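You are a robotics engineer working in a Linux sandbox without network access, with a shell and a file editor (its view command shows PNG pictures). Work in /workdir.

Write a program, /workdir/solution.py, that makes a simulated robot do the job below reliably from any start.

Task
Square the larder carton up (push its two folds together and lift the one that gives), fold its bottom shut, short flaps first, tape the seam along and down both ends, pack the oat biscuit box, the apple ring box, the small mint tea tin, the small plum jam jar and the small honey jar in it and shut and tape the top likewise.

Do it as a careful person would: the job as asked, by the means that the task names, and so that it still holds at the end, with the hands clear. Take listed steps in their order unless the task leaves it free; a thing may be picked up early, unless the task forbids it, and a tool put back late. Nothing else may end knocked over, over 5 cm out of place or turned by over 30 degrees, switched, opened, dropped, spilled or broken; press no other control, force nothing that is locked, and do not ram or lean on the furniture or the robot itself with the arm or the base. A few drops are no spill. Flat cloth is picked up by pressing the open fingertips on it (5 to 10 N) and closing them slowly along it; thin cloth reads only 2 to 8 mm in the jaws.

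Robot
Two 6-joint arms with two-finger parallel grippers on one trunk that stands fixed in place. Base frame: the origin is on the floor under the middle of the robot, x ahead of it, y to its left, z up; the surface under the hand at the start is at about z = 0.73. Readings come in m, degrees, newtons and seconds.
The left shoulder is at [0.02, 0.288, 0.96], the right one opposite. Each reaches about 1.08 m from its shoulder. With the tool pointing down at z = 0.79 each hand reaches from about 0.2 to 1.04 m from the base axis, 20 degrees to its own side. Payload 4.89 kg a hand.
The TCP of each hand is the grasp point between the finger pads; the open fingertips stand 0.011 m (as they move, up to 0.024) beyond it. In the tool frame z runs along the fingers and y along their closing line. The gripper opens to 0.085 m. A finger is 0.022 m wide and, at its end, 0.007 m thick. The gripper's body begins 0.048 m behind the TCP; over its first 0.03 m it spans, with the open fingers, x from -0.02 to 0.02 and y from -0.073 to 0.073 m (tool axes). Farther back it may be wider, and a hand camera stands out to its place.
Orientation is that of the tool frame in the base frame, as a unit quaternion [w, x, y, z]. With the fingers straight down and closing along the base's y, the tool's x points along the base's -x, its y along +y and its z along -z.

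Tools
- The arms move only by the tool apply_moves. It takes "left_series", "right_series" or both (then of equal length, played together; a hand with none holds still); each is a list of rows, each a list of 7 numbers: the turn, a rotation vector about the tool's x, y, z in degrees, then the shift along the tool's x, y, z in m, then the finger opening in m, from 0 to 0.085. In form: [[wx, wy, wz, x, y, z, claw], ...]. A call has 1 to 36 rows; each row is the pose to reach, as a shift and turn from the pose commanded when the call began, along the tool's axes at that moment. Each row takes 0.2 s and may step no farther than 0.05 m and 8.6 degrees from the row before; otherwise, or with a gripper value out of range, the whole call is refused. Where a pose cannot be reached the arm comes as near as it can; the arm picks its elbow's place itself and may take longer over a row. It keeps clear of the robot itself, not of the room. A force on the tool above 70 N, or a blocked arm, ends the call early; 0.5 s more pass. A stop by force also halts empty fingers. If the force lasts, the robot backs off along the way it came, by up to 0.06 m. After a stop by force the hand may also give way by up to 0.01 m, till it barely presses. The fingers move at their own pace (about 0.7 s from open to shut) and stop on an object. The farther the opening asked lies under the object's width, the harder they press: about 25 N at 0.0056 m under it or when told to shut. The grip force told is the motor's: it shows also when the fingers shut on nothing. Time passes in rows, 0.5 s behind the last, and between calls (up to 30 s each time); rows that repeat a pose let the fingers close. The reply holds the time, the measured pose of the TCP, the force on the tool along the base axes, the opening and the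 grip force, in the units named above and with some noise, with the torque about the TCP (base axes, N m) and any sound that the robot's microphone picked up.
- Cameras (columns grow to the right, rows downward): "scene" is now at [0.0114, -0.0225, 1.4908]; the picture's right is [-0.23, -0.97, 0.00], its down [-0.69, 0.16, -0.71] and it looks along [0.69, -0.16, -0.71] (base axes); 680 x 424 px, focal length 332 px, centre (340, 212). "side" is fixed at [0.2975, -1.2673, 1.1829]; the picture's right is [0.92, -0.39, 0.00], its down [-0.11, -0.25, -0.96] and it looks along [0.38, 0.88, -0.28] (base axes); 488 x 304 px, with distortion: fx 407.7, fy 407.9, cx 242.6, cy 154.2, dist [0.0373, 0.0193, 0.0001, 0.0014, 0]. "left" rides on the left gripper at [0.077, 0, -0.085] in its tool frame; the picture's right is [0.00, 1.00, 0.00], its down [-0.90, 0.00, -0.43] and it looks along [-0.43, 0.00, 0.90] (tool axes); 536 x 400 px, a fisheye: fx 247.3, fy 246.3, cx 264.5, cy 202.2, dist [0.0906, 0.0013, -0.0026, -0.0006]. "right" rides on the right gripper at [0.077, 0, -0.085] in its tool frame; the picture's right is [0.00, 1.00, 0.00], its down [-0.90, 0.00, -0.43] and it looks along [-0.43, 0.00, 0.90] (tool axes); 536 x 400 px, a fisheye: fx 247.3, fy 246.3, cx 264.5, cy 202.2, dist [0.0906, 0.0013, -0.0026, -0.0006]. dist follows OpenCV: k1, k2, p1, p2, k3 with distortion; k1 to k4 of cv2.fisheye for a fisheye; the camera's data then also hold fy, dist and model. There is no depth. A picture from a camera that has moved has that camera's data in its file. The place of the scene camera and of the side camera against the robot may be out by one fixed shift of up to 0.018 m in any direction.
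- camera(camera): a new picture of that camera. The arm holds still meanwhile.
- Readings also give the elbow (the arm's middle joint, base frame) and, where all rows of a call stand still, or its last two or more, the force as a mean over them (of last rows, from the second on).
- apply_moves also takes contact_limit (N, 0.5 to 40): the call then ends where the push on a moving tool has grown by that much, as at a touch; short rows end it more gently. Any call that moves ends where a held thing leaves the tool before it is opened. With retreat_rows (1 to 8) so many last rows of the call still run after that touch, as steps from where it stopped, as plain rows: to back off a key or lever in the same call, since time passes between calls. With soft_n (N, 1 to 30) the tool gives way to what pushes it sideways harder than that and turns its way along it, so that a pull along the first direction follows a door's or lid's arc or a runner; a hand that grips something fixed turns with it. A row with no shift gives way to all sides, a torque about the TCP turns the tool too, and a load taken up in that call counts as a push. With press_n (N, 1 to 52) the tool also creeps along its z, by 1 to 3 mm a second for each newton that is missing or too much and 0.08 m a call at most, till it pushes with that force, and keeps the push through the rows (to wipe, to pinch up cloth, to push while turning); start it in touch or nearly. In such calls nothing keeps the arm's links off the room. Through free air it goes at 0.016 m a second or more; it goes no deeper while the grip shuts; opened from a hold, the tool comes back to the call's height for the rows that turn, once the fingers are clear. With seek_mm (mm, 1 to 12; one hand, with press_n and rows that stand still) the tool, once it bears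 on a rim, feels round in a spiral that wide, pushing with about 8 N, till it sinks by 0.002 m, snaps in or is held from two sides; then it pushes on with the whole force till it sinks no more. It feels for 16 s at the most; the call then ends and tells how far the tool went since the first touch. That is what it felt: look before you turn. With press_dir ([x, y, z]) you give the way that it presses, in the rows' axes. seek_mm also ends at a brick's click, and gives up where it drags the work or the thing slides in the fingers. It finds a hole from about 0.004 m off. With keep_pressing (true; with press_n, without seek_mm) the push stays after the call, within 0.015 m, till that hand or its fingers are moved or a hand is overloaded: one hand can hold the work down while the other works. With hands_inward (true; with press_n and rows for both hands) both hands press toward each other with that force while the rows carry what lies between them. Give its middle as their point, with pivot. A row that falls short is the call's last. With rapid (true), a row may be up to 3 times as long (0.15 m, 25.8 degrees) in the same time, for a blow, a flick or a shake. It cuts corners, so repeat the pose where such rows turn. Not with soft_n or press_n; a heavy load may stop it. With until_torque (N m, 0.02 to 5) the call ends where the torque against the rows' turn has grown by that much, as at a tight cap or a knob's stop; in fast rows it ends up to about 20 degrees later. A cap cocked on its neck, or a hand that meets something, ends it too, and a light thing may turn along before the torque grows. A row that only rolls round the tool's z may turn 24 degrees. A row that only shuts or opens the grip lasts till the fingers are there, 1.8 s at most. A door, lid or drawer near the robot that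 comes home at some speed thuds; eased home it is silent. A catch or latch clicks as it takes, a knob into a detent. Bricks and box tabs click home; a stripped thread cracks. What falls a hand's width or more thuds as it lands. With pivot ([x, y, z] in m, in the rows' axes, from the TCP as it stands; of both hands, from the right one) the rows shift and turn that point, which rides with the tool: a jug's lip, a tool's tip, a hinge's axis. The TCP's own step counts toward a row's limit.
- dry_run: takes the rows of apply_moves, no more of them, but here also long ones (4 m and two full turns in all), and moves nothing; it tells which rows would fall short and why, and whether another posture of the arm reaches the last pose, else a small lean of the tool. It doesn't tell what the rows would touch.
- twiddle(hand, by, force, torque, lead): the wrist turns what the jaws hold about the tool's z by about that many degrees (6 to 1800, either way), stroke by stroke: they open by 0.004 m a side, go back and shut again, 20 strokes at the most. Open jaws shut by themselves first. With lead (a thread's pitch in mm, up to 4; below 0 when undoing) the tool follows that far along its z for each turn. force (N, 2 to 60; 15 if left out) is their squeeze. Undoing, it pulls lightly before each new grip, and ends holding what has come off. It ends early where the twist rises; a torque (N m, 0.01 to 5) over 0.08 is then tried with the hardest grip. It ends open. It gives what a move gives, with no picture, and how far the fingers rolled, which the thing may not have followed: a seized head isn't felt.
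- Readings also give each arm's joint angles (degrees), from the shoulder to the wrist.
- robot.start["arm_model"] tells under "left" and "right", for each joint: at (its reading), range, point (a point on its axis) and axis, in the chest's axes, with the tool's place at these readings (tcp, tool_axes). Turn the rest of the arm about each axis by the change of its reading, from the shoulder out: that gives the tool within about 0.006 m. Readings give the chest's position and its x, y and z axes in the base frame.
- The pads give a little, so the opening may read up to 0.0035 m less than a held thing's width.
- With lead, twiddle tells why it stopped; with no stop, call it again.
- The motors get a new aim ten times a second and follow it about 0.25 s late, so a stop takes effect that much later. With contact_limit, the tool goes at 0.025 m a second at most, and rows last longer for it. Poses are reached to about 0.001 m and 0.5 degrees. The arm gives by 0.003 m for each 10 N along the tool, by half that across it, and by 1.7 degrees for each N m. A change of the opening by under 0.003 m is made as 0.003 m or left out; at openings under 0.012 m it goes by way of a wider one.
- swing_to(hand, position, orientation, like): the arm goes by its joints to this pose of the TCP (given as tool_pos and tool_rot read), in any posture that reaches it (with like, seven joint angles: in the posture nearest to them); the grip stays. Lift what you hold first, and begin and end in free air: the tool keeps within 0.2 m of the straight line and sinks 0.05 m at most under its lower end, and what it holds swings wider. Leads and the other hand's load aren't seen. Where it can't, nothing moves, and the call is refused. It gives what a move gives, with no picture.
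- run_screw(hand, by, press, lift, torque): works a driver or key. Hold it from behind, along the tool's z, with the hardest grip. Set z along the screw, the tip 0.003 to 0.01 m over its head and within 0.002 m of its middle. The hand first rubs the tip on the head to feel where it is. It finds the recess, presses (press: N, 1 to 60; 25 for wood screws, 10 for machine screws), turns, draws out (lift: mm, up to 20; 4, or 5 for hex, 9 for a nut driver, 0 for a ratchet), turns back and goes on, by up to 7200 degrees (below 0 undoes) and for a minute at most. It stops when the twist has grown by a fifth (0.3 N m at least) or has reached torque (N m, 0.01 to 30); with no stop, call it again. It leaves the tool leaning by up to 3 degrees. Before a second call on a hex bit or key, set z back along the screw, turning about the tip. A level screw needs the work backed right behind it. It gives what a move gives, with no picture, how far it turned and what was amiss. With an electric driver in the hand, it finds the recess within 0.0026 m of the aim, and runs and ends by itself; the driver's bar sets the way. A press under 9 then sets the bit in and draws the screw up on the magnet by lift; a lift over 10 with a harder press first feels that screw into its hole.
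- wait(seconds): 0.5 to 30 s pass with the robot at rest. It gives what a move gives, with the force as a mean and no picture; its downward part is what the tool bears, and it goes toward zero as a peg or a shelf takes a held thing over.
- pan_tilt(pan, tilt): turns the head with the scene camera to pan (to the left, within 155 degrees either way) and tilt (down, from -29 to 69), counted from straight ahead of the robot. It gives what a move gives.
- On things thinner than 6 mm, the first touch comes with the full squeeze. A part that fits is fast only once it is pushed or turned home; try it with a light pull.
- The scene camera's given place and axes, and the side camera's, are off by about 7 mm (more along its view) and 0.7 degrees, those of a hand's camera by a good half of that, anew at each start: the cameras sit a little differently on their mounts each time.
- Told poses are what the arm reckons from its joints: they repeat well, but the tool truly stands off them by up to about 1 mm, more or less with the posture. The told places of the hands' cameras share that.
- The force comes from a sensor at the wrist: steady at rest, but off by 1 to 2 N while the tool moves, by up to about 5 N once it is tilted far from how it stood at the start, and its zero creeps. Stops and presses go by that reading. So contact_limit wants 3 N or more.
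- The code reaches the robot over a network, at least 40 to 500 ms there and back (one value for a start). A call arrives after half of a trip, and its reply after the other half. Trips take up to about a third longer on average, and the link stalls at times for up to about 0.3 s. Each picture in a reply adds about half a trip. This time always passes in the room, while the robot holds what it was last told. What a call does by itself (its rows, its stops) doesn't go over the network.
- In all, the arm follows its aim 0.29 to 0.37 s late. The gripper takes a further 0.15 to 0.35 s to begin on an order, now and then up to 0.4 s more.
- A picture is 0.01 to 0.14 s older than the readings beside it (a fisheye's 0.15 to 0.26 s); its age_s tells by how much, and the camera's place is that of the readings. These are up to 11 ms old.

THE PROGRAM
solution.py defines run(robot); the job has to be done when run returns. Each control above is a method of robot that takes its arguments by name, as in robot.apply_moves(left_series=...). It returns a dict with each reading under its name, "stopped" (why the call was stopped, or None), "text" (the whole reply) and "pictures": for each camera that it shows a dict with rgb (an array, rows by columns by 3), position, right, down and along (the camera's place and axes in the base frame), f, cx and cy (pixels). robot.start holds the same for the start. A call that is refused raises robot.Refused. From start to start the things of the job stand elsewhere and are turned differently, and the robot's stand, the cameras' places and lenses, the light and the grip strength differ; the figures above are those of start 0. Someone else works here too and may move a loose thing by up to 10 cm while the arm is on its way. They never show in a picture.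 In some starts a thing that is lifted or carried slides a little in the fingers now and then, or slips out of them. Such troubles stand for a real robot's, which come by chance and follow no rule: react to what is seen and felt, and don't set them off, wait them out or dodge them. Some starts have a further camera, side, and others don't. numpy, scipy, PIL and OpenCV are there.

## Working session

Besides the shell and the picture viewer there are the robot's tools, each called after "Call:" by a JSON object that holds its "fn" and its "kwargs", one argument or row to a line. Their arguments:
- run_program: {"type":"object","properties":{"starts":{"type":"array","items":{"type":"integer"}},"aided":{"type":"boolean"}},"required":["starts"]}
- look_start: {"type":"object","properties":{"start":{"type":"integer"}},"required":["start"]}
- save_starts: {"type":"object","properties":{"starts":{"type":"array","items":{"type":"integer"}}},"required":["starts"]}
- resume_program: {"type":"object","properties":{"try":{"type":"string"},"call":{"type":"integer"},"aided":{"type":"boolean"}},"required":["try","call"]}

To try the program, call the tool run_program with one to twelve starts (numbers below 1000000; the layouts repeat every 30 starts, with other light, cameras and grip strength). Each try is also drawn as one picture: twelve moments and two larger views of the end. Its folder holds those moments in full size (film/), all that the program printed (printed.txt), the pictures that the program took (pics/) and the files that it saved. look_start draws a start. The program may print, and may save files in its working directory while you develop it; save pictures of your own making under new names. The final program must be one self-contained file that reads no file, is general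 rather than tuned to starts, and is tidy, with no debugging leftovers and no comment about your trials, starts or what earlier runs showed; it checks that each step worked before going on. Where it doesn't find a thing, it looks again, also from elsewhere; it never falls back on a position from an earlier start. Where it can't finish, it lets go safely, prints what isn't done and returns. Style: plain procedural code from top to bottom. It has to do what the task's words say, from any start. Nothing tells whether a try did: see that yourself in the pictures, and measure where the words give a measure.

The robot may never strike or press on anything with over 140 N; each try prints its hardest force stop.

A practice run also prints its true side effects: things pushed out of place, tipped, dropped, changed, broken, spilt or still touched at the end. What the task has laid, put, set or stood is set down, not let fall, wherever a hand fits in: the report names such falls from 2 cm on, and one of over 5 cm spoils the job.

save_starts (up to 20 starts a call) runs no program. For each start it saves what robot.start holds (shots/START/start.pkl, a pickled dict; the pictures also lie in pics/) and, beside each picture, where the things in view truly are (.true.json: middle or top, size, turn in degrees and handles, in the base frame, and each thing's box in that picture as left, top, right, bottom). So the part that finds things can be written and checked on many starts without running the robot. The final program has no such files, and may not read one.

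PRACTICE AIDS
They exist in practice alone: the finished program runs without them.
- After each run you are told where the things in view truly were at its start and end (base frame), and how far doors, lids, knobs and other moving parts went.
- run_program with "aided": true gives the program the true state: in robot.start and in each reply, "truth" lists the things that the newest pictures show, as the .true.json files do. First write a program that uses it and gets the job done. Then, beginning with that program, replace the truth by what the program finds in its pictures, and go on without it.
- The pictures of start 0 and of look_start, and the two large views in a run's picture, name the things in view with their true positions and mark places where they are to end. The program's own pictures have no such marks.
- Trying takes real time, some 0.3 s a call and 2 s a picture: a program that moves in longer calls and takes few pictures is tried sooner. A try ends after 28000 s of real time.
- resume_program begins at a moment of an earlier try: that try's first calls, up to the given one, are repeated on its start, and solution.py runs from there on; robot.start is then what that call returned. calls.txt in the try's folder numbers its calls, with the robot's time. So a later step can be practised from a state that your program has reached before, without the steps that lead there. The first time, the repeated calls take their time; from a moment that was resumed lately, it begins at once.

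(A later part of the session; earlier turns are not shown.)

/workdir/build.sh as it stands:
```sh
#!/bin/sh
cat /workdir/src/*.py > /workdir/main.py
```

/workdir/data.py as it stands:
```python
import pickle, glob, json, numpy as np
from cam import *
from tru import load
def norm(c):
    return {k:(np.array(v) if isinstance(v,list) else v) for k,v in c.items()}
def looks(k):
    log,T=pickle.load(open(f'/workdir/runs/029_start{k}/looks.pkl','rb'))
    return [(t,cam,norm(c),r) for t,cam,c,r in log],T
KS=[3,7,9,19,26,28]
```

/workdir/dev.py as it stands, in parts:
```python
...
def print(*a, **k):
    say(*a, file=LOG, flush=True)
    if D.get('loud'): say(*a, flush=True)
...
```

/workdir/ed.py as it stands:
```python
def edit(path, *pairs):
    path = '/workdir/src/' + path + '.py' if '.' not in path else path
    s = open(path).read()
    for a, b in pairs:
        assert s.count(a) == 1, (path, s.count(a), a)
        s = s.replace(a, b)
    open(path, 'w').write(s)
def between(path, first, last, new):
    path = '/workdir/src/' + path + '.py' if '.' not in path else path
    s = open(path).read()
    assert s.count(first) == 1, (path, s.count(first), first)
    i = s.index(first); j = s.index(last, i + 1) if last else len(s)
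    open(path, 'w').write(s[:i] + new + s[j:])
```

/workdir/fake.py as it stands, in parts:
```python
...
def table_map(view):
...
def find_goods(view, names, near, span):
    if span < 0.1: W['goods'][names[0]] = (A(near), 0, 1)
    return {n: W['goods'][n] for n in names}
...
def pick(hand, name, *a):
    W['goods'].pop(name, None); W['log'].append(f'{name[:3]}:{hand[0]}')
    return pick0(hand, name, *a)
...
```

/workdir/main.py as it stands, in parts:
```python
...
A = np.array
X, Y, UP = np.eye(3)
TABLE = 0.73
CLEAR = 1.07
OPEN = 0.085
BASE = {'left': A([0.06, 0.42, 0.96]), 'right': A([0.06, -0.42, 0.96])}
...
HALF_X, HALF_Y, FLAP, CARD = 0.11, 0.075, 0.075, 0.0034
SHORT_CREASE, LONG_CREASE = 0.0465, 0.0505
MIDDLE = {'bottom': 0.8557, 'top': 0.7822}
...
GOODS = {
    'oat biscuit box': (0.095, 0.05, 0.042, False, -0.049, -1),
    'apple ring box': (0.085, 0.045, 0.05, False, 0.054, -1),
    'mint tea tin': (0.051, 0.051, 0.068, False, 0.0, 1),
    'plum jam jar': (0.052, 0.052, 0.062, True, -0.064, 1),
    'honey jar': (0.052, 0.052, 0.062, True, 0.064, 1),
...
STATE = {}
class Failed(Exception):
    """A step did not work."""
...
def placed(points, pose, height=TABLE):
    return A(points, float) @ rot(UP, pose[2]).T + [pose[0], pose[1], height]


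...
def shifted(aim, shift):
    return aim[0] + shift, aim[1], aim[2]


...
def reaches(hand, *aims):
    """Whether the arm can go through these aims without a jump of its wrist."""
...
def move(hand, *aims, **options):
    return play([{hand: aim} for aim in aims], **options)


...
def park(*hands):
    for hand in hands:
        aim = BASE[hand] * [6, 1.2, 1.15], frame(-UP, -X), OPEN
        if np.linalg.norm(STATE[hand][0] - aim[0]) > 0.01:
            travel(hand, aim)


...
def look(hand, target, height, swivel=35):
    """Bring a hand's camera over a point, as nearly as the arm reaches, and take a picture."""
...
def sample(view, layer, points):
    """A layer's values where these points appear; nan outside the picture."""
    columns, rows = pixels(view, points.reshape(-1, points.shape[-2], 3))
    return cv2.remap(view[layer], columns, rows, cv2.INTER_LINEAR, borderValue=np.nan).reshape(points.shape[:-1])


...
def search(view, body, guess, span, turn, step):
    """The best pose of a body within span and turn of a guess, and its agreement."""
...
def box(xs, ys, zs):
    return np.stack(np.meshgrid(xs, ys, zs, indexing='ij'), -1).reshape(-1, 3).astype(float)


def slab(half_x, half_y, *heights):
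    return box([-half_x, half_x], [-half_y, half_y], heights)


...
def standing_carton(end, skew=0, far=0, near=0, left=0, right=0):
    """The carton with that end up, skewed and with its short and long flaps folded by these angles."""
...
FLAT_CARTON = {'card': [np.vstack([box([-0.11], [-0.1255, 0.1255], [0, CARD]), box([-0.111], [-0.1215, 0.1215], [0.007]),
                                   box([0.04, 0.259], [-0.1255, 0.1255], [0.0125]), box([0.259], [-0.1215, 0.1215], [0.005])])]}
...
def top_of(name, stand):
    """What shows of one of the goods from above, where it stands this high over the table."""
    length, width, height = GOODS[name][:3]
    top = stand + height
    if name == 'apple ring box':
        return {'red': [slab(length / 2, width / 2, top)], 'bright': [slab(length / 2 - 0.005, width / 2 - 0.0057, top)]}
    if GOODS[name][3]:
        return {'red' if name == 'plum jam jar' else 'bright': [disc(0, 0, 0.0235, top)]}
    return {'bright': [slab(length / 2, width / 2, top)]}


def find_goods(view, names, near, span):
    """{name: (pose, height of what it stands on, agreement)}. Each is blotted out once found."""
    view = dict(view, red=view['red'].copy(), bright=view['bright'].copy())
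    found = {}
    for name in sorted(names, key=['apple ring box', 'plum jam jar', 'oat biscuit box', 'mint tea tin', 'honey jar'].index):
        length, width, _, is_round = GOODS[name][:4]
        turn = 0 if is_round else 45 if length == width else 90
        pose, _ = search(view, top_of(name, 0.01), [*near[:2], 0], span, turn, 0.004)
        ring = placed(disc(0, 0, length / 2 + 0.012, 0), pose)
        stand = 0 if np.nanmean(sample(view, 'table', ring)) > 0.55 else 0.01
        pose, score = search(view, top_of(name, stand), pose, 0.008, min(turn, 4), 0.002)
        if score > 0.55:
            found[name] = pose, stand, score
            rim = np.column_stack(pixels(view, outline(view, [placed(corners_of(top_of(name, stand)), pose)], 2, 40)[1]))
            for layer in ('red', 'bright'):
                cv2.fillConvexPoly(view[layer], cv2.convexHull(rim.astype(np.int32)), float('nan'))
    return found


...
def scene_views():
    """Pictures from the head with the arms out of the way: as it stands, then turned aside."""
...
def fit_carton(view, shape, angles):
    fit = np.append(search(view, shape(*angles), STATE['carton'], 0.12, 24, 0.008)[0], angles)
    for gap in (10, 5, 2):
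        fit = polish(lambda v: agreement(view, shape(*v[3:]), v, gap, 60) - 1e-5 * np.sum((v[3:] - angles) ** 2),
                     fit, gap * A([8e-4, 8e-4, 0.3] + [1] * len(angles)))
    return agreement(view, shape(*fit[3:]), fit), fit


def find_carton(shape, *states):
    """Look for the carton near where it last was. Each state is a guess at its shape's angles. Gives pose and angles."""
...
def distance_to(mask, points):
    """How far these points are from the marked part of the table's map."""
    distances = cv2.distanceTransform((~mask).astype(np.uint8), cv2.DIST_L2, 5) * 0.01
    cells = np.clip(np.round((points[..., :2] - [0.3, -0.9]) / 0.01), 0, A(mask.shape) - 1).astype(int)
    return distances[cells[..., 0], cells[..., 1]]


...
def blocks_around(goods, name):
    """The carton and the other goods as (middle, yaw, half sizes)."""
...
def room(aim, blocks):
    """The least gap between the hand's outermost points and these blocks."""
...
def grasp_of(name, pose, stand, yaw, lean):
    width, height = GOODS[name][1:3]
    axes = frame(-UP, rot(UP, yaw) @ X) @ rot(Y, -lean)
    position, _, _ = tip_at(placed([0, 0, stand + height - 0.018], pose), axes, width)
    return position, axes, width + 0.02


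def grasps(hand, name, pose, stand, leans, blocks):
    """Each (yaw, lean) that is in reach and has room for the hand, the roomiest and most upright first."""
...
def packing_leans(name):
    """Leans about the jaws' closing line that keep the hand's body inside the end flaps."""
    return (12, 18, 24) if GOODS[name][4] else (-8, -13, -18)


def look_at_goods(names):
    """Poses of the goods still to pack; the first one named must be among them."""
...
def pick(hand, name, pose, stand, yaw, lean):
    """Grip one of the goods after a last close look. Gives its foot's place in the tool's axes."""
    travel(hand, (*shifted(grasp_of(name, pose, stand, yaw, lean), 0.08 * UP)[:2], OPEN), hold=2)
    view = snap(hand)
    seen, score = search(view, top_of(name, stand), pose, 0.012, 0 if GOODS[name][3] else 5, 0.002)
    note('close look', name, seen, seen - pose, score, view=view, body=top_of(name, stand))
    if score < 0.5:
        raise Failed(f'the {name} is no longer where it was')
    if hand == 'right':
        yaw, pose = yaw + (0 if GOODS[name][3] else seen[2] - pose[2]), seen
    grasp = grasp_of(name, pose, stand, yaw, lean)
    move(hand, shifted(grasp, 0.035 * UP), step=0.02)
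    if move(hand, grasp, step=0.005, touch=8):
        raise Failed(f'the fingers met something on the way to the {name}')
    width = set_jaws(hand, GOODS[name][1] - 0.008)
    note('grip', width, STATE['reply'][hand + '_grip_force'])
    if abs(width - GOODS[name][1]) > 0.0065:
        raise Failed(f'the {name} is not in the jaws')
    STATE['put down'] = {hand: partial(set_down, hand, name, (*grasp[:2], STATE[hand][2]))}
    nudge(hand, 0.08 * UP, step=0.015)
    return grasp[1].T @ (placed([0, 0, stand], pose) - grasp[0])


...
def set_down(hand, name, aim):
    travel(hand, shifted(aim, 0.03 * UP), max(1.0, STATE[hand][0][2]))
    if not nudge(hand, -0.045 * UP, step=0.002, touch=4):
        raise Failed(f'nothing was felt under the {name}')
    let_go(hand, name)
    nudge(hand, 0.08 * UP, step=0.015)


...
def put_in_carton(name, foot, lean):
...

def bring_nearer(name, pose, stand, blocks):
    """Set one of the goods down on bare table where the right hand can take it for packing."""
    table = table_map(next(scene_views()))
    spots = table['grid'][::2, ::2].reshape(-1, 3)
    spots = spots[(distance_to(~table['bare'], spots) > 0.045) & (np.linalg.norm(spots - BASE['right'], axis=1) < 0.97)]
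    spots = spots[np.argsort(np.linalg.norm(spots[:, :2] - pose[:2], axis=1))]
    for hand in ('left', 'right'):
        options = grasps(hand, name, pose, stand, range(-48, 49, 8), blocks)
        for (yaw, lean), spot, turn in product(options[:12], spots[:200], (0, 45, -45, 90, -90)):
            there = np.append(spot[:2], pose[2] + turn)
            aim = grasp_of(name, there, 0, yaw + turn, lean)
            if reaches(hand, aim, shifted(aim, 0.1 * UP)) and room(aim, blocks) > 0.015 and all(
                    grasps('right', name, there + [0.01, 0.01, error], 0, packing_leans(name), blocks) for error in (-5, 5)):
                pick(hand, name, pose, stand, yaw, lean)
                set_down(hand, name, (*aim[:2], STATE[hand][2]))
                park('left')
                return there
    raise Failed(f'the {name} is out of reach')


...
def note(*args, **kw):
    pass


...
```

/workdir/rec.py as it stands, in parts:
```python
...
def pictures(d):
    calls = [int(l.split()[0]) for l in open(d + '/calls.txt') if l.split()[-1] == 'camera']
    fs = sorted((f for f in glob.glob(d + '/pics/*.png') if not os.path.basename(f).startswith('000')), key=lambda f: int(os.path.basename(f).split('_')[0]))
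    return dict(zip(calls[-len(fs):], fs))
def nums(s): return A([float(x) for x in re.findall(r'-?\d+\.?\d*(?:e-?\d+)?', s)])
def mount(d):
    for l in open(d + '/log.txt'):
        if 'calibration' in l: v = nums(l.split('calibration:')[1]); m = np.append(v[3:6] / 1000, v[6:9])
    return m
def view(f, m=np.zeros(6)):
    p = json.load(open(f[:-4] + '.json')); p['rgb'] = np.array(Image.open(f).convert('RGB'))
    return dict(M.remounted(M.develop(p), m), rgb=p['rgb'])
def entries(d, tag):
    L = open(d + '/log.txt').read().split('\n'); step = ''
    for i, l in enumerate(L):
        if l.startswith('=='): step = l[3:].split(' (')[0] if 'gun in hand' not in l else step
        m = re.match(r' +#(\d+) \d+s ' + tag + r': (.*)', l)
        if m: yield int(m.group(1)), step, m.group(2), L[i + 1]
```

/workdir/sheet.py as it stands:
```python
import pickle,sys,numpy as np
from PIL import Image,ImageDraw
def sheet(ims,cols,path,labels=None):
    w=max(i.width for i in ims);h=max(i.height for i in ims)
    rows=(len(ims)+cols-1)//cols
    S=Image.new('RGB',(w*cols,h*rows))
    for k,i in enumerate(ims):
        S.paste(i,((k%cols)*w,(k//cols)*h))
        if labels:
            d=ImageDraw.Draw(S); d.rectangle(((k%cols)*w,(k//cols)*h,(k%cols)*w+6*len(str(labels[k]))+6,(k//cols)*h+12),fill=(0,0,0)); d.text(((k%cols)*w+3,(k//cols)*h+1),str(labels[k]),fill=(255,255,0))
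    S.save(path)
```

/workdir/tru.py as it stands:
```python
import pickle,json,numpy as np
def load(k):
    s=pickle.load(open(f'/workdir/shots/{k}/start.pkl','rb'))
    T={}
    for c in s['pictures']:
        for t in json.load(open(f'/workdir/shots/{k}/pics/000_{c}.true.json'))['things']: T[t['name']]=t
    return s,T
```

```bash
cd /workdir && python - <<'E'
from ed import *
edit('b_sight',
("""    return {'bright': [slab(length / 2, width / 2, top)]}
""", """    rim = 0.0014 if name == 'mint tea tin' else 0
    return {'bright': [slab(length / 2 - rim, width / 2 - rim, top)]}
"""),
("top_of(name, 0.01), [*near", "top_of(name, BOARD), [*near"),
("> 0.55 else 0.01", "> 0.55 else BOARD"))
edit('a_base', ("TABLE = 0.73\n", "TABLE = 0.73\nBOARD = 0.01\n"))
between('f_pack', "    seen, score = search(view, top_of(name, stand), pose, 0.012", "    grasp = grasp_of(name, pose, stand, yaw, lean)\n    move(hand, shifted(grasp, 0.035", '''    fits = [(*search(view, top_of(name, height), pose, 0.027, 0 if GOODS[name][3] else 6, 0.003), height) for height in (0, BOARD)]
    seen, score, height = max(fits, key=lambda fit: fit[1] + 0.05 * (fit[2] == stand))
    note('close look', name, seen, seen - pose, score, height, view=view, body=top_of(name, height))
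    if score < 0.55 or np.linalg.norm(seen[:2] - pose[:2]) > 0.02:
        raise Failed(f'the {name} is no longer where it was')
    if hand == 'right':
        yaw, pose, stand = yaw + (0 if GOODS[name][3] else seen[2] - pose[2]), seen, height
''')
between('f_pack', "def bring_nearer(", None, '''def move_to_bare_table(name, goods, table):
    """Set one of the goods down where the right hand can take it for packing. Gives that place, or None."""
    (pose, stand, _), blocks = goods[name], blocks_around(goods, name)
    foot = box([-1, 0, 1], [-1, 1], [0]) * GOODS[name][:3] / 2
    spots = table['grid'][::2, ::2].reshape(-1, 3)
    spots = spots[(distance_to(~table['bare'], spots) > 0.05) & (np.linalg.norm(spots - BASE['right'], axis=1) < 0.97)]
    places = [A([*spot[:2], pose[2] + turn]) for spot in sorted(spots, key=lambda s: np.linalg.norm(s[:2] - pose[:2])) for turn in (0, 45, -45, 90, -90)]
    places = [place for place in places if distance_to(~table['bare'], placed(foot, place)).min() > 0.027]
    for hand in ('left', 'right'):
        for (yaw, lean), place in product(grasps(hand, name, pose, stand, range(-48, 49, 8), blocks)[:12], places[:1000]):
            aim = grasp_of(name, place, 0, yaw + place[2] - pose[2], lean)
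            if reaches(hand, aim, shifted(aim, 0.1 * UP)) and room(aim, blocks) > 0.015 and all(
                    grasps('right', name, place + [0.01, 0.01, error], 0, packing_leans(name), blocks) for error in (-5, 5)):
                pick(hand, name, pose, stand, yaw, lean)
                set_down(hand, name, (*aim[:2], STATE[hand][2]))
                park('left')
                return place
    return None


def make_way(name, goods):
    """Bring a thing within reach or, where others crowd it, move the nearest of them."""
    table = table_map(next(scene_views()))
    for other in sorted(goods, key=lambda n: np.linalg.norm(goods[n][0][:2] - goods[name][0][:2])):
        place = move_to_bare_table(other, goods, table)
        if place is not None:
            goods[other] = place, 0, 1
            goods.update(find_goods(look('right', placed([0, 0, 0.06], place), 0.24), [other], place, 0.03))
            return
    raise Failed(f'the {name} is out of reach')


def pack(names):
    name = names[0]
    find_carton(partial(standing_carton, 'top'))
    goods = look_at_goods(names)
    for _ in range(4):
        pose, stand, _ = goods[name]
        for yaw, lean in grasps('right', name, pose, stand, packing_leans(name), blocks_around(goods, name)):
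            return put_in_carton(name, pick('right', name, pose, stand, yaw, lean), lean)
        make_way(name, goods)
    raise Failed(f'the {name} cannot be gripped for packing')


''')
E
./build.sh; cat fake.py; cat fakeall.sh
```

```text
"""Offline: play the whole job on nominal poses, report reach and clearance."""
import sys, re, pickle, types, traceback, numpy as np
from tru import load
from data import norm
src = open('main.py').read()
src = re.sub(r"raise Failed\((?!f?'the [^\n]*(cannot reach|out of reach))", "(", src).replace("eased = squeeze + ", "eased = squeeze + 0 * ").replace("excess = np.dot(", "excess = 0 * np.dot(0 * normal, normal) * np.dot(").replace("normal) - push\n", "normal)\n").replace("if 'snap' in STATE['heard']:", "if lean == 42:")
M = types.ModuleType('M'); exec(compile(src, 'main.py', 'exec'), M.__dict__)
from numpy import array as A
S = M.STATE; UP = M.UP
C, L = pickle.load(open('coarse.pkl', 'rb')), pickle.load(open('leaf.pkl', 'rb'))
LIM = A([[-170, 170], [-95, 112], [8, 164], [-66, 273], [8, 170], [-175, 175]])
W = {}
def spheres(hand, aim):
    q = M.joints_for(hand, *aim[:2]); side = np.sign(M.BASE[hand][1]); z = aim[1][:, 2]
    out, across = M.rot(UP, -side * q[0]).T[:2]; ac = -side * across
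    el = M.BASE[hand] + 0.425 * (M.sin(q[1]) * out + M.cos(q[1]) * UP)
    w1 = el + 0.392 * (M.sin(q[1] + q[2]) * out + M.cos(q[1] + q[2]) * UP)
    w2 = w1 + 0.134 * ac; w3 = aim[0] - 0.242 * z; link = (w3 - w2) / 0.1
    seg = lambda a, b, n, r, nm: [(p, r, nm) for p in np.linspace(a, b, n)]
    P = seg(el, w1, 10, 0.04, 'fore') + seg(w1 - 0.015 * ac, w2, 5, 0.041, 'w1') + seg(w2 - 0.02 * link, w3, 4, 0.041, 'w2') + seg(w3 - 0.02 * z, aim[0] - 0.135 * z, 5, 0.04, 'w3')
    h = aim[2] / 2
    for nm, pts in (('tip', M.box([-.011, .011], [-h - .007, h + .007], [0.011 if h > .035 else 0.02])), ('joint', M.box([-.012, .012], [-h - .031, h + .031], [-.028])),
                    ('knuckle', M.box([-.018, .018], [-.068, 0, .068], [-.076])), ('cam', M.box([.068, .1], [-.018, .018], [-.085, -.115])), ('back', M.box([-.057], [-.018, .018], [-.085, -.12]))):
        P += [(p, 0, nm) for p in aim[0] + pts @ aim[1].T]
    return A([p for p, _, _ in P]), A([r for _, r, _ in P]), [n for _, _, n in P]
def boxdist(P, c, R, half):
    d = np.abs((P - c) @ R) - half
    return np.linalg.norm(np.maximum(d, 0), axis=1) + np.minimum(d.max(1), 0)
def flag(key, val):
    key = (W['step'],) + key
    if key not in W['out'] or val < W['out'][key][0]: W['out'][key] = (val, W['line'])
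def check(hands):
    sp = {}
    for h in ('left', 'right'):
        q = M.joints_for(h, *S[h][:2])
        if q is None: flag((h, 'FAR'), -1); return
        m = np.minimum(q - LIM[:, 0], LIM[:, 1] - q)
        if h in hands:
            if m.min() < 1: flag((h, f'LIMIT{m.argmin()}'), m.min() / 1000)
            if h in W['q'] and np.abs(q - W['q'][h]).max() > 40: flag((h, f'JUMP{np.abs(q - W["q"][h]).argmax()}'), -1)
        W['q'][h] = q
        sp[h] = spheres(h, S[h])
    for h in hands:
        P, r, nm = sp[h]; tips = A([n in ('tip',) for n in nm]); fingers = A([n in ('tip', 'joint') for n in nm])
        obs = {'table': np.where(M.distance_to(W['table']['top'], P) < r + 0.02, P[:, 2] - 0.73 + tips * 0.1 + 0.005, 1)}
        lp = L[W['k']]
        obs['leaf'] = boxdist(P, M.placed([0, 0.0725, 0.13], lp), M.rot(UP, lp[2]) @ M.rot(M.X, -29), A([0.212, 0.003, 0.15]))
        for n, (p, st, _) in W['goods'].items():
            half = A(M.GOODS[n][:3]) / 2
            obs[n.split()[0]] = boxdist(P, M.placed([0, 0, st + half[2]], p), M.rot(UP, p[2]), half) + (0.1 * fingers if W['step'].startswith('pack') else 0)
        if not (W['step'].startswith('tape') and h == 'right'):
            g = S['gun']; Rg = M.rot(UP, g[2]); Q = P - M.placed([0.036, 0.008, 0], g)
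            obs['gun'] = np.minimum.reduce([np.hypot(np.maximum(np.hypot(Q[:, 0], Q[:, 1]) - 0.054, 0), np.maximum(Q[:, 2] - 0.058, 0)), boxdist(P, M.placed([-0.09, -0.017, 0.029], g), Rg, A([0.063, 0.011, 0.02])), boxdist(P, M.placed([0.115, -0.04, 0.029], g), Rg, A([0.04, 0.022, 0.029]))])
        if W['step'].startswith(('tape', 'fold')) or W['step'].startswith('pack'):
            c = S['carton']; top = 0.18 if 'bottom' in W['step'] or 'pack' in W['step'] else 0.108
            d = boxdist(P, M.placed([0, 0, top / 2], c), M.rot(UP, c[2]), A([0.113, 0.078, top / 2])) + 0.1 * tips
            obs['carton'] = d + 0.1 * fingers * ('fold' in W['step'])
            if 'pack' in W['step']:
                obs['carton'] = np.minimum.reduce([boxdist(P, M.placed([sx * 0.1117, sy * 0.0767, 0.09], c), M.rot(UP, c[2]), A([0.0017 if sx else 0.11, 0.0017 if sy else 0.075, 0.0895])) for sx, sy in ((1, 0), (-1, 0), (0, 1), (0, -1))])
        o = 'left' if h == 'right' else 'right'
        obs['arm'] = (np.linalg.norm(P[:, None] - sp[o][0], axis=2) - sp[o][1]).min(1) - 0.01
        for n, d in obs.items():
            d = d - r
            if d.min() < W['tol']: flag((h, nm[d.argmin()], n), d.min())
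def play(way, step=0.04, turn=8.0, hold=0, touch=None, **kw):
    st = traceback.extract_stack(); W['line'] = next(f'{f.name}:{f.lineno}' for f in st[::-1][1:] if f.name not in ('move', 'nudge', 'travel', 'set_jaws', 'park')) + ('T' if any(f.name == 'travel' for f in st) else '')
    rows = M.rows_along(way, step, turn)
    W['time'] += 0.2 * (len(rows) + hold) + 0.8
    if touch and step <= 0.002: rows = rows[:max(1, len(rows) // 2)]
    for i, row in enumerate(rows):
        S.update(row)
        if step > 0.01 or i % 3 == 0 or i == len(rows) - 1: check(list(row))
    for h in way[0]: S['reply'][h + '_width'] = S[h][2]
    S['heard'] += 'rip snap' if abs(W.get('lean', 0)) < 99 else ''
    return bool(touch and step <= 0.002)
M.play = play
M.force = lambda h: np.zeros(3)
M.snap = lambda c: W['view']
M.read_aim = lambda h: S[h]
M.search = lambda view, body, guess, *a: (A(guess, float), 1.0)
M.polish = lambda f, start, steps: A(start, float)
M.gun_in_hand = lambda: (M.GUN_SLANT, M.GUN_GRIP)
M.seam_offset = lambda *a: 0
M.press_down = lambda *a: np.zeros(3)
def fit_carton(view, shape, angles):
    n = W.setdefault('folds', {}).get(W['step'], 0)
    want = [(0, 0, 0, 0, 0), (0, 66, 66, 0, 0), (0, 86, 86, 46, 46)][min(n, 2)] if len(angles) == 5 else angles
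    return (1.0 if tuple(want) == tuple(angles) else 0.9), np.append(S['carton'], angles)
M.fit_carton = fit_carton
for nm in ('fold_short_flaps', 'fold_long_flaps'):
    def wrap(*a, f=getattr(M, nm)):
        W['folds'][W['step']] = W['folds'].get(W['step'], 0) + 1
        f(*a)
    setattr(M, nm, wrap)
tm0 = M.table_map
def table_map(view):
    t = tm0(view)
    if W.get('step', '').startswith('pack'):
        f = C[W['k']][0]; l = (t['grid'] - [*f[:2], 0]) @ M.rot(UP, f[2])
        t['bare'] = t['bare'] | ((np.abs(l[..., 0] - 0.074) < 0.21) & (np.abs(l[..., 1]) < 0.15) & t['top'])
        c = S['carton']
        for share in np.linspace(0, 0.18 / 0.76, 8):
            l = (t['grid'] + share * (view['eye'] - t['grid']) - [*c[:2], 0]) @ M.rot(UP, c[2])
            t['bare'] &= ~((np.abs(l[..., 0]) < 0.116) & (np.abs(l[..., 1]) < 0.082))
    return t
M.table_map = table_map
M.calibrate0 = M.calibrate
def find_goods(view, names, near, span):
    if span < 0.1: W['goods'][names[0]] = (A(near), 0, 1)
    return {n: W['goods'][n] for n in names}
M.find_goods = find_goods
pick0 = M.pick
def pick(hand, name, *a):
    W['goods'].pop(name, None); W['log'].append(f'{name[:3]}:{hand[0]}')
    return pick0(hand, name, *a)
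M.pick = pick
def job(k, tol=0.005, only=None):
    s, T = load(k); W.update(k=k, folds={}, out={}, q={}, step='survey', tol=tol, time=0, log=[])
    W['view'] = M.develop(norm(s['pictures']['scene'])); W['table'] = M.table_map(W['view'])
    W['goods'] = {n: (A([*t['centre'][:2], t['yaw']]), 0.01, 1) for n in M.GOODS for m, t in T.items() if m.endswith(n) and 'goal' not in m}
    S.clear(); S.update({'put down': {}, 'heard': '', 'gun bias': 0, 'robot': None, 'reply': dict(s), 'laden': [], 'scene shift': np.zeros(3), 'mount': {c: np.zeros(6) for c in ('scene', 'left', 'right')}})
    for h in M.BASE:
        w, x, y, z = s[h + '_tool_rot']; S[h] = A(s[h + '_tool_pos']), M.Rotation.from_quat([x, y, z, w]).as_matrix(), 0.085
    S['gun'] = C[k][1]
    M.find_on_table = lambda name, *a: (M.park('left', 'right'), C[k][0] if 'carton' in name else C[k][1])[1]
    M.agreement = lambda *a: 1.0
    errs = []
    import time; t0 = time.process_time()
    for name, step in M.STEPS:
        W['step'] = name
        try: step()
        except M.Failed as e:
            errs.append(f'{name}: {e} @' + ' '.join(f'{f.name}:{f.lineno}' for f in traceback.extract_tb(e.__traceback__)[2:-1]))
            if name.startswith('stand'): S['carton'] = S['work']
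    print(f"--- {k} work {S['work'].round(2)} t={W['time']:.0f} cpu={time.process_time() - t0:.0f}", len(W['log']))
    for e in errs: print('    !!', e)
    for key, (v, line) in W['out'].items():
        if not (key[0].startswith('pack') and key[-1] == 'carton' and v > -0.001) and not errs and key[0] != 'tape the top': print('      ', *key, f'{v * 1000:.0f}', line)
if __name__ == '__main__':
    for k in map(int, sys.argv[1:]) if sys.argv[1:] else range(30): job(k)
#!/bin/sh
seq 0 29 | xargs -P 2 -n 3 python3 fake.py > /tmp/fake.txt 2>&1
python3 - <<'E'
import re
t=open('/tmp/fake.txt').read()
b=sorted(re.split(r'(?m)^(?=--- )',t)[1:], key=lambda x:int(x.split()[1]))
print(re.sub(r' +',' ',''.join(x if x.count('\n')>1 else x.replace('\n',' ') for x in b).replace('-45. ','').replace('work ',''))[:7000])
E
```

```bash
cd /workdir && sed -i 's/M.gun_in_hand = lambda: (M.GUN_SLANT, M.GUN_GRIP)/M.gun_in_hand = lambda: True/' fake.py && for s in 7 10 11 12 13 14 15 16; do echo "--- $s"; sed -n '/== fold the bottom/,/== tape the bottom/p' runs/054_start$s/log.txt | grep "truth\|short flaps:\|FAIL" | cut -c1-150; done; sed -n '1,/== stand it bottom/p' runs/054_start7/log.txt | cut -c1-200
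```

```text
--- 7
     truth bbf=0 btf=0 bw=97 fbf=0 lbf=0 lw=83 rbf=-0 rtf=-0 rw=83 [0.952, -0.297, 0.856] 135.0 90
  #56 188s short flaps: [5.1 -2.1 20.4] [1.0 0.1 6.6] 
     truth bbf=-0 btf=1 bw=93 fbf=0 ftf=1 lbf=70 ltf=0 lw=87 rbf=60 [0.937, -0.282, 0.856] 135.0 90
     truth bbf=47 btf=1 bw=91 fbf=41 lbf=87 ltf=0 lw=89 rbf=87 [0.935, -0.282, 0.856] 133.0 90
--- 10
     truth bbf=-0 btf=-0 bw=102 fbf=0 lbf=0 ltf=0 lw=78 rbf=-0 rw=78 [0.851, -0.227, 0.856] 135.0 90
  #57 206s short flaps: [-0.1 -0.4 4.0] [-0.5 1.0 5.5] 
     truth bbf=-2 btf=0 bw=93 fbf=-1 lbf=75 ltf=-0 lw=87 rbf=63 rw=87 [0.832, -0.208, 0.856] 135.0 90
     truth bbf=46 btf=1 bw=91 fbf=42 ftf=1 lbf=87 ltf=-0 lw=89 rbf=87 [0.83, -0.204, 0.856] 134.0 90
--- 11
     truth bbf=-0 btf=-0 bw=97 fbf=0 lbf=0 lw=83 rbf=-0 rtf=-0 rw=83 [0.795, -0.209, 0.856] 136.0 90
  #56 190s short flaps: [-0.1 -0.2 2.4] [-1.4 1.9 6.0] 
     truth bbf=-0 btf=0 bw=91 fbf=0 lbf=78 ltf=0 lw=89 rbf=62 rw=89 [0.775, -0.19, 0.856] 136.0 90
     truth bbf=45 btf=1 bw=91 fbf=44 ftf=1 lbf=87 ltf=0 lw=89 rbf=87 [0.777, -0.188, 0.856] 135.0 90
--- 12
     truth bbf=0 btf=0 bw=97 fbf=1 lbf=0 lw=83 rbf=0 rtf=-0 rw=83 [0.802, -0.287, 0.856] 135.0 90
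  #56 196s short flaps: [-0.4 0.9 3.3] [-0.8 0 5.6] 
     truth bbf=-2 btf=0 bw=93 fbf=-2 ftf=1 lbf=73 ltf=0 lw=87 rbf=63 [0.788, -0.273, 0.856] 134.0 90
     truth bbf=45 btf=1 bw=90 fbf=40 ftf=1 lbf=86 ltf=0 lw=90 rbf=87 [0.787, -0.27, 0.856] 133.0 90
--- 13
     truth bbf=-0 btf=-0 bw=97 fbf=0 lbf=0 ltf=0 lw=83 rbf=-0 rw=83 [0.802, -0.146, 0.856] 135.0 90
  #57 188s short flaps: [1.3 -0.8 5.5] [-0.4 2.0 4.8] 
     truth bbf=-0 btf=0 bw=91 fbf=0 ftf=1 lbf=76 ltf=0 lw=89 rbf=64 [0.786, -0.131, 0.856] 135.0 90
     truth bbf=47 btf=1 bw=91 fbf=46 ftf=1 lbf=87 ltf=0 lw=89 rbf=88 [0.787, -0.128, 0.856] 134.0 90
--- 14
     truth bbf=-0 btf=-0 bw=96 fbf=0 lbf=0 lw=84 rbf=-0 rtf=-0 rw=84 [0.854, -0.247, 0.856] 135.0 90
  #56 198s short flaps: [-1.3 -0.6 2.1] [-0.7 1.4 5.4] 
     truth bbf=-0 btf=0 bw=92 fbf=0 lbf=74 ltf=0 lw=88 rbf=65 rw=88 [0.837, -0.232, 0.856] 135.0 90
     truth bbf=48 btf=1 bw=91 fbf=43 lbf=88 ltf=0 lw=89 rbf=88 rw=89 [0.837, -0.229, 0.856] 134.0 90
--- 15
     truth bbf=-0 btf=-0 bw=96 fbf=0 lbf=-0 ltf=0 lw=84 rbf=0 rw=84 [0.852, -0.198, 0.856] 134.0 90
  #57 196s short flaps: [-0.9 0.7 4.1] [-1.2 0.2 5.6] 
     truth bbf=-1 btf=0 bw=93 fbf=-0 ftf=1 lbf=73 ltf=0 lw=87 rbf=64 [0.84, -0.186, 0.856] 133.0 90
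     truth bbf=46 btf=2 bw=90 fbf=41 ftf=1 lbf=86 ltf=0 lw=90 rbf=87 [0.833, -0.186, 0.856] 132.0 90
--- 16
     truth bbf=0 btf=-0 bw=98 fbf=1 lbf=0 ltf=0 lw=82 rbf=-0 rw=82 [0.844, -0.179, 0.856] 135.0 90
  #56 185s short flaps: [1.2 -2.0 3.5] [-0.2 0.5 4.8] 
     truth bbf=0 btf=0 bw=90 fbf=1 lbf=72 ltf=0 lw=90 rbf=66 rw=90 [0.829, -0.164, 0.856] 135.0 90
     truth bbf=48 btf=1 bw=90 fbf=46 lbf=87 ltf=0 lw=90 rbf=87 rw=90 [0.829, -0.163, 0.856] 135.0 90
== find the carton, the tape gun and the goods (call 0, 0s, cpu 0)
  #10 27s calibration: [0.8633 -0.3063 -95.5] [1.9 0.8665 3.0] [-0.3086 0.4511 -0.1182] (0.9276 0.9267 0.737) (0.8676 0.8979 0.6634) 
  #13 35s survey: [0.9542 -0.6763 -4.9] [0.89 -0.34 -45.0] [0.798 -0.0615 0] 
== square the carton up (call 13, 35s, cpu 5)
  #15 43s carton: [0.8633 -0.307 -95.1] 0.8019 
     truth bbf=0 btf=0 bw=178 fbf=0 ftf=0 lbf=0 ltf=0 lw=2 rbf=-0 [0.863, -0.306, 0.732] -95.0 0
  #18 52s table: 0.7762 0.004399 
  #22 63s table: 0.7788 0.003083 
  #25 68s folds: 0.3639 
  #26 70s square: 2 0.024 26.0 [3.7 25.4 1.3] 
  #27 73s square: 2 0.03845 37.8 [3.4 38.5 3.7] 
  #28 76s square: 14 0.04288 41.2 [2.6 44.0 3.8] 
  #29 78s square: 26 0.02088 18.9 [2.4 22.5 3.9] 
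  #30 82s square: 48 0.01639 18.0 [2.4 19.5 2.4] 
  #31 84s square: 70 0.01438 20.9 [1.7 17.4 -0.9] 
  #34 97s square: 92 0.01195 17.0 [0 0.3 0.2] 
  #35 100s square: 104 0.009434 12.5 [-0.1 0.3 0.4] 
== stand it bottom up (call 39, 115s, cpu 5)
```

```bash
cd /workdir && grep -h "table:\|folds:\|pinch:\|hanging:\|clamp:\|turned:" runs/05[34]*/log.txt | sed 's/^ *#[0-9]* [0-9]*s //' | sort | awk '{k=$1; $1=""; a[k]=a[k] " |" $0} END {for (k in a) print k, substr(a[k],1,1100)}'; grep -h "square:" runs/054_start1[0-6]/log.txt | sed 's/^ *#[0-9]* [0-9]*s square: //; s/\[.*//' | awk '{printf "%s:%s  ", $1, $3} $1==104 {print ""}'
```

```text
turned:  | [-10.0 6.9 -0.9] [8.2 -6.7 -1.1] | [-10.3 9.7 1.7] [6.7 -11.0 -1.4] | [-4.4 6.3 2.4] [6.7 -6.2 -0.1] | [-5.1 3.7 0.9] [3.9 -2.0 0] | [-6.6 7.0 1.2] [6.9 -7.9 0.3] | [-7.2 7.7 1.8] [6.5 -5.5 -0.1] | [-7.4 9.7 1.5] [6.9 -8.5 0.7] | [-7.5 4.1 1.1] [8.6 -8.0 -0.1] | [-7.8 4.6 2.1] [7.9 -6.3 0.7] | [-8.6 3.7 -1.1] [5.9 -4.9 -0.5] | [-8.7 6.0 0.1] [5.9 -6.1 0.6] | [-9.3 10.0 2.1] [7.8 -9.7 -0.1] | [-9.6 9.4 -1.3] [9.7 -9.3 0.2]
hanging:  | [-0.1 0.5 -0.9] | [-0.1 0.6 -0.9] | [-0.2 0.1 -0.6] | [-0.2 0.2 -1.2] | [-0.4 0 -0.6] | [-0.4 0.1 0.1] | [-0.4 0.4 -0.5] | [-0.4 0.8 -1.0] | [-0.5 -0.7 -0.2] | [-0.5 0.4 -1.1] | [-0.6 0.6 -0.6] | [-0.6 0.7 0] | [-0.7 -0.2 0.4] | [-1.0 0 0.8] | [-1.0 0.7 -0.6] | [0 -0.3 -0.8] | [0 0.1 0.2] | [0 0.5 -0.4] | [0.1 -0.2 0.4] | [0.1 -1.1 1.0] | [0.1 0.3 0] | [0.1 0.5 -0.4] | [0.1 0.8 0.4] | [0.3 -0.1 -0.5] | [0.3 -0.2 -0.9] | [0.3 0.1 -0.9] | [0.4 -0.2 0.2] | [0.6 -0.7 -0.1] | [0.8 0.1 -1.2]
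table:  | 0.7752 0.003399 | 0.7753 0.003499 | 0.7757 0.003899 | 0.7758 0.003999 | 0.7758 0.003999 | 0.776 0.004199 | 0.7761 0.004299 | 0.7762 0.004399 | 0.7762 0.004399 | 0.7763 0.004499 | 0.7763 0.004499 | 0.7763 0.004499 | 0.7764 0.004599 | 0.7764 0.004599 | 0.7765 0.004699 | 0.7769 0.00176 | 0.7769 0.005099 | 0.777 0.00186 | 0.777 0.00196 | 0.7772 0.00206 | 0.7773 0.00216 | 0.7773 0.00216 | 0.7774 0.00226 | 0.7776 0.00256 | 0.7777 0.00256 | 0.7777 0.00256 | 0.7777 0.00266 | 0.7779 0.002545 | 0.778 0.002645 | 0.778 0.00286 | 0.7788 0.003083 | 0.7791 0.003745
pinch:  | 0.0034 [5.1 1.8 17.3] | 0.0035 [-1.0 0.5 2.2] | 0.0035 [-1.9 1.1 18.1] | 0.0035 [1.3 -0.2 4.8] | 0.0036 [-0.1 -0.7 11.4] | 0.0036 [-1.4 -0.6 6.0] | 0.0036 [-2.6 -1.5 11.2] | 0.0036 [2.0 -1.1 17.5] | 0.0036 [2.1 -0.9 15.8] | 0.0036 [5.0 -1.7 -2.3] | 0.0037 [-1.3 2.4 9.4] | 0.0037 [0.5 -0.1 18.2] | 0.004 [-1.5 0.1 8.8] | 0.004 [0.9 1.1 14.6] | 0.004 [5.4 -0.4 12.8] | 0.0041 [-0.5 1.0 12.2] | 0.0043 [5.0 -4.0 16.0] | 0.0044 [-1.8 -0.3 5.7] | 0.0044 [0.5 1.4 10.6] | 0.0044 [0.9 -0.8 10.5] | 0.0044 [1.7 -0.8 16.4] | 0.0044 [3.7 -3.4 19.1] | 0.0048 [3.2 0.1 10.8] | 0.0052 [0.2 -0.3 10.5] | 0.0052 [1.8 2.4 13.7] | 0.0052 [4.1 -0.3 12.5] | 0.006 [-3.1 -5.0 12.1] | 0.0061 [2.4 2.6 21.2] | 0.0068 [2.5 -4.2 18.9]
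clamp:  | -0.004 10.0 | -0.004 10.1 | -0.004 10.7 | -0.004 11.9 | -0.004 12.7 | -0.004 12.7 | -0.004 13.0 | -0.004 3.2 | -0.004 4.4 | -0.004 4.4 | -0.004 4.8 | -0.004 6.2 | -0.004 6.6 | -0.006 10.4 | -0.006 9.2 | -0.006 9.3 | -0.006 9.4
folds:  | 0.3631 | 0.3631 | 0.3632 | 0.3632 | 0.3634 | 0.3634 | 0.3636 | 0.3637 | 0.3638 | 0.3638 | 0.3639 | 0.3639 | 0.3641 | 0.3644 | 0.3646 | 0.3649
2:27.2  2:42.4  14:40.0  26:17.1  48:17.5  70:18.0  92:18.3  104:11.8  
2:28.7  2:40.1  14:41.8  26:15.3  48:17.6  70:19.8  92:16.6  104:11.9  
2:25.4  2:43.9  14:42.1  26:15.6  48:15.8  70:20.4  92:17.2  104:11.8  
2:27.7  2:42.0  14:41.3  26:16.9  48:17.2  70:20.4  92:14.5  104:10.9  
2:25.8  2:41.2  14:41.5  26:16.3  48:18.3  70:20.2  92:19.9  104:11.2  
2:27.6  2:41.0  14:40.5  26:15.3  48:16.8  70:19.9  92:17.2  104:13.7  
2:27.6  2:41.4  14:42.4  26:16.6  48:16.5  70:18.8  92:16.4  104:11.4  
```

```bash
cd /workdir && cat > g9.py <<'E'
import rec, glob, re, sys, numpy as np, main as M
from main import *
S={'flat':(lambda:FLAT_CARTON,()),'lyb':(lying_carton,(88,)),'stb':(partial(standing_carton,'bottom'),(0,0,0,0,0)),'shut':(lambda:standing_carton('bottom',0,90,90,90,90),()),
   'lyt':(partial(lying_carton,shut=True),(88,)),'stt':(partial(standing_carton,'top'),())}
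W={'square':('flat','lyb'),'stand it b':('lyb','flat','stb'),'fold the b':('stb','lyb'),'tip':('shut','lyt'),'stand it t':('lyt','shut','stt'),'pack the oat':('stt','lyt')}
res={}
for d in sorted(glob.glob('runs/054*')):
    P=rec.pictures(d); m=rec.mount(d); seen=set()
    for n,step,t,tr in rec.entries(d,'carton'):
        k=[k for k in W if step.startswith(k)]
        if not k or k[0] in seen: continue
        k=k[0]; seen.add(k); v=rec.view(P[n],m); STATE['carton']=rec.nums(t)[:3]
        f=[fit_carton(v,*S[s]) for s in W[k]]
        res.setdefault((k,W[k]),[]).append('/'.join(f'{x[0]:.2f}' for x in f)+(f'({f[0][1][3]:.0f})' if len(f[0][1])==4 else ''))
for k,v in res.items(): print(k,' '.join(v))
E
time python g9.py; grep -h "snap" runs/054*/log.txt | sed 's/^ *#[0-9]* [0-9]*s //' | cut -c1-40 | sort | uniq -c; sed -n '/== gun in hand/,/== tip/p' runs/054_start15/log.txt | head -34| cut -c1-170
```

```text
('square', ('flat', 'lyb')) 0.98/0.61 0.91/0.41 0.93/0.41 0.90/0.40 0.94/0.40 0.97/0.41 0.91/0.40 0.80/0.35
('stand it b', ('lyb', 'flat', 'stb')) 0.86/0.43/0.37(70) 0.74/0.44/0.31(85) 0.77/0.44/0.35(86) 0.84/0.44/0.46(85) 0.67/0.44/0.36(86) 0.80/0.44/0.38(85) 0.81/0.45/0.37(85) 0.76/0.44/0.37(84)
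('fold the b', ('stb', 'lyb')) 0.80/0.25 0.65/0.32 0.63/0.33 0.80/0.34 0.74/0.31 0.71/0.35 0.73/0.31 0.78/0.29
('tip', ('shut', 'lyt')) 0.75/0.76 0.73/0.39 0.72/0.41 0.64/0.60 0.73/0.69 0.73/0.44 0.72/0.75
('stand it t', ('lyt', 'shut', 'stt')) 0.94/0.48/0.47(87) 0.90/0.45/0.45(90) 0.90/0.45/0.43(85) 0.92/0.45/0.43(79) 0.95/0.47/0.48(79) 0.90/0.46/0.48(85) 0.92/0.49/0.48(90)
('pack the oat', ('stt', 'lyt')) 0.94/0.77 0.91/0.43 0.91/0.45 0.92/0.47 0.94/0.48 0.90/0.42 0.93/0.45
      1 roll: (-0.1134 -0.058 180 42 5) [-5.1 3.
      1 roll: (-0.1134 -0.058 180 42 5) [-5.3 0.
      1 roll: (-0.1134 -0.058 180 42 5) [-5.9 1.
      1 roll: (-0.1134 -0.058 180 42 5) [-6.0 1.
      1 roll: (-0.1134 -0.058 180 42 5) [-6.1 -0
      1 roll: (-0.1134 -0.058 180 42 5) [-6.3 -0
      1 roll: (-0.1134 -0.058 180 42 5) [-6.9 -0
      1 roll: (-0.1134 -0.058 180 42 5) [-6.9 1.
      1 roll: (-0.1134 -0.058 180 42 5) [-7.0 -0
      1 roll: (-0.1134 -0.058 180 42 5) [-7.2 1.
      1 roll: (-0.1134 -0.058 180 42 5) [-7.5 0.
      1 roll: (-0.1134 -0.058 180 62 6.5) [-6.0 
      1 roll: (-0.1134 -0.058 180 62 6.5) [-6.9 
      1 roll: (-0.1134 -0.058 180 62 6.5) [-7.3 
      1 roll: (-0.1134 -0.058 180 62 6.5) [-7.5 
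      1 roll: (0.1134 -0.023 0 -20 6.5) [5.4 -0.
      1 roll: (0.1134 -0.023 0 -20 6.5) [5.7 -0.
      1 roll: (0.1134 -0.023 0 -20 6.5) [6.3 0.4
      1 roll: (0.1134 -0.023 0 -20 6.5) [6.5 0.1
== gun in hand (call 99, 361s, cpu 31)
     moved lue tape gun by [-0.243 0.019 0.228] to [0.574, -0.565, 0.987] 46.0 91
  #101 368s in hand: 43.2 [-51.5 -17.6 -5.7] 0.7207 
     moved lue tape gun by [0.311 0.208 0.091] to [0.885, -0.357, 1.078] -109.0 90
  #103 373s seam: -0.0035 0.9474 tape -0.0025 0.7543 
     truth blue tape gun [0.885, -0.357, 1.078] -109.0
  #105 379s roll: (0.095 0 90 28 7) [-0.4153 0.8931 7.3] 0.0218 [-0 -41.0 0] 
  #109 388s roll: (0.1134 -0.058 0 -20 4) [5.3 0.7889 0.1] 0.0218 [0 -1.0 0.2127] 
  #110 391s roll: (0.1134 -0.023 0 -20 6.5) [5.8 0.6109 -1.5] 0.0218 [2.6 -1.0 0.2127]  heard: rip
  #112 405s roll: (0.085 0 90 28 8) [0.5996 1.6 6.7] 0.0218 [2.6 -1.0 0.2127]  heard: rip | rip
  #113 411s roll: (0.02 0 90 30 5) [-1.4 1.3 5.1] 0.0218 [2.6 -1.0 0.2127]  heard: rip, rip
  #114 STOP stopped in row 4 (left hand): the held thing left the tool; the commanded pose is now the measured one
  #117 422s carton held: 14.0 [-2.8 2.1 15.5] 
  #118 423s carton held: 19.1 [-0.4 1.1 20.6] 
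  #119 424s roll: (0.02 0 90 30 8) [-0.1716 1.5 4.9] 0.0218 [2.6 -1.0 0.2127] 
  #120 426s roll: (0.02 0 90 30 8) [-1.6 1.0 8.6] 0.0218 [2.6 -1.0 -2.1] 
  #122 440s roll: (-0.1284 0 90 62 5) [-0.5195 1.4 -0.6] 0.0218 [2.6 -1.0 -1.7]  heard: rip, rip, rip, rip | rip, rip, rip
  #123 443s roll: (-0.1134 -0.017 180 62 3) [-8.7 2.2 0] 0.0226 [-1.4 -1.0 -1.7]  heard: rip
  #124 444s roll: (-0.1134 -0.017 180 62 5) [-9.9 2.2 -0.4] 0.0226 [-1.4 -1.0 -1.7] 
  #125 446s roll: (-0.1134 -0.017 180 62 5) [-4.0 1.9 -1.2] 0.0226 [-5.6 -1.0 -1.7] 
  #126 450s roll: (-0.1134 -0.058 180 62 6.5) [-6.7 1.5 0.1] 0.0226 [-4.7 -1.0 -1.7]  heard: rip
  #127 453s roll: (-0.1134 -0.058 180 50 5) [-5.7 1.7 -1.4] 0.0226 [-4.7 -1.0 -1.7] 
  #128 456s roll: (-0.1134 -0.058 180 42 5) [-7.5 0.9764 0.4] 0.0226 [-4.7 -1.0 -1.7]  heard: snap
     moved lue tape gun by [-0.321 0.134 0.047] to [0.564, -0.223, 1.125] -52.0 89
  #133 471s in hand: 39.2 [-58.3 -16.7 -0.3129] 0.6166 
  #137 492s gun down: [1.0 0.6 -3.5] 
== tip the carton over (call 139, 496s, cpu 32)
== gun in hand (call 299, 1075s, cpu 80)
     moved lue tape gun by [-0.243 0.017 0.225] to [0.571, -0.568, 0.984] -143.0 89
  #301 1082s in hand: 39.7 [-52.0 -18.1 -2.7] 0.7609 
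     moved lue tape gun by [0.328 0.209 0.02] to [0.899, -0.359, 1.004] 48.0 91
  #303 1088s seam: -0.004 0.941 tape -0.0025 0.7105 
     truth blue tape gun [0.899, -0.359, 1.004] 48.0
  #305 1093s roll: (0.095 0 90 28 7) [-1.0 0.5396 8.8] 0.0226 [0 -41.5 0] 
real	0m51.706s
user	0m51.916s
sys	0m0.243s
```

```bash
cd /workdir && cat > g10.py <<'E'
import rec, glob, re, sys, numpy as np, main as M
from main import *
from PIL import Image
from sheet import sheet
np.set_printoptions(precision=2, suppress=True, linewidth=200)
ims=[]
for d in sorted(glob.glob('runs/05[34]*')):
    P=rec.pictures(d); m=rec.mount(d)
    E=list(rec.entries(d,'carton'))
    for tag,pickone in (('tip',0),('tape the bottom',-1)):
      for n,step,t,tr in [e for e in E if e[1].startswith(tag)][pickone:][:1]:
        v=rec.view(P[n],m); pose=rec.nums(t)[:3]
        pts=placed(box(np.arange(-.1,.101,.02),[-.04,-.01,.01,.04],[LONG_CREASE+CARD]),pose,MIDDLE['bottom'])
        o=sample(v,'orange',pts).reshape(-1,4)
        if tag=='tip': print(d[9:],o[:,1:3].min(1)-o[:,[0,3]].mean(1), np.nanmean(o,0)); ims.append(Image.fromarray(v['rgb']).resize((400,300)))
        else: print('     untaped',o[:,1:3].min(1)-o[:,[0,3]].mean(1))
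sheet(ims[:12],4,'/tmp/v.png',['']*12)
E
python g10.py
```

```text
     untaped [ 0.84  0.54  0.04  0.01 -0.07 -0.08 -0.03 -0.02 -0.05 -0.04 -0.01]
start2 [0.42 0.43 0.55 0.73 0.94 1.15 1.25 1.33 1.34 1.34 1.35] [0.87 1.92 1.83 0.83]
     untaped [ 0.55 -0.   -0.07 -0.01 -0.02 -0.04 -0.01 -0.01 -0.01  0.    0.  ]
     untaped [nan nan nan nan nan nan nan nan nan nan nan]
start4 [0.2  0.1  0.17 0.33 0.52 0.68 0.75 0.79 0.84 0.87 0.85] [0.87 1.53 1.4  0.83]
     untaped [ 0.84  0.53  0.02 -0.01 -0.04 -0.05 -0.02 -0.03 -0.01  0.01  0.01]
start5 [0.17 0.16 0.3  0.53 0.79 1.05 1.22 1.33 1.34 1.32 1.34] [0.88 1.84 1.73 0.84]
     untaped [ 0.65  0.08 -0.05 -0.   -0.05 -0.05 -0.04 -0.03 -0.03 -0.01  0.01]
start6 [-0.08 -0.2  -0.13  0.    0.25  0.47  0.59  0.75  0.87  0.92  0.98] [0.82 1.34 1.19 0.76]
     untaped [ 0.92  0.26 -0.05  0.01 -0.08 -0.06 -0.03 -0.05 -0.04 -0.02  0.  ]
start8 [-0.16 -0.23 -0.14  0.09  0.29  0.57  0.75  0.96  1.02  1.1   1.1 ] [0.81 1.4  1.29 0.78]
     untaped [ 0.93  0.55 -0.   -0.03 -0.05 -0.05  0.   -0.02 -0.02  0.01 -0.01]
start9 [0.43 0.42 0.53 0.69 0.92 1.1  1.23 1.3  1.3  1.3  1.3 ] [0.91 1.94 1.85 0.88]
     untaped [ 0.93  0.59  0.03 -0.01 -0.03 -0.03 -0.   -0.   -0.01 -0.02  0.01]
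start10 [-0.09 -0.12 -0.03  0.09  0.26  0.4   0.53  0.61  0.63  0.63  0.63] [0.77 1.14 1.05 0.68]
     untaped [ 0.93  0.54 -0.03 -0.03 -0.06 -0.06  0.01 -0.02 -0.02 -0.01  0.01]
start11 [0.16 0.03 0.1  0.25 0.51 0.72 0.94 1.15 1.32 1.33 1.34] [0.88 1.7  1.58 0.84]
     untaped [ 0.72  0.33  0.05 -0.   -0.07 -0.1  -0.04 -0.05 -0.06 -0.02  0.02]
start12 [0.28 0.29 0.44 0.67 0.99 1.22 1.27 1.29 1.29 1.27 1.31] [0.92 1.94 1.85 0.9 ]
     untaped [ 0.9   0.72  0.02 -0.02 -0.04 -0.04 -0.02  0.   -0.04 -0.   -0.01]
start13 [ 0.04 -0.01 -0.    0.15  0.28  0.4   0.52  0.54  0.6   0.58  0.63] [0.6  1.   0.89 0.51]
     untaped [ 0.88  0.67  0.02 -0.01 -0.03 -0.06 -0.03 -0.05 -0.03 -0.02 -0.01]
start14 [0.12 0.1  0.21 0.4  0.66 0.9  1.09 1.22 1.34 1.34 1.35] [0.86 1.74 1.64 0.82]
     untaped [ 0.7   0.12 -0.01 -0.   -0.03 -0.04 -0.02 -0.03 -0.01 -0.01  0.  ]
start15 [0.4  0.39 0.52 0.67 0.84 1.05 1.14 1.22 1.3  1.28 1.23] [0.89 1.88 1.77 0.84]
     untaped [ 0.89  0.42 -0.04  0.   -0.03 -0.01 -0.   -0.01 -0.02  0.   -0.01]
start16 [0.61 0.58 0.67 0.78 0.91 1.04 1.11 1.21 1.2  1.15 1.17] [0.87 1.88 1.81 0.85]
     untaped [ 0.85  0.52 -0.02  0.02 -0.04 -0.02 -0.01 -0.01 -0.01  0.01 -0.  ]
     untaped [ 0.89  0.6  -0.   -0.02 -0.07 -0.04 -0.03 -0.03 -0.04  0.    0.02]
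```

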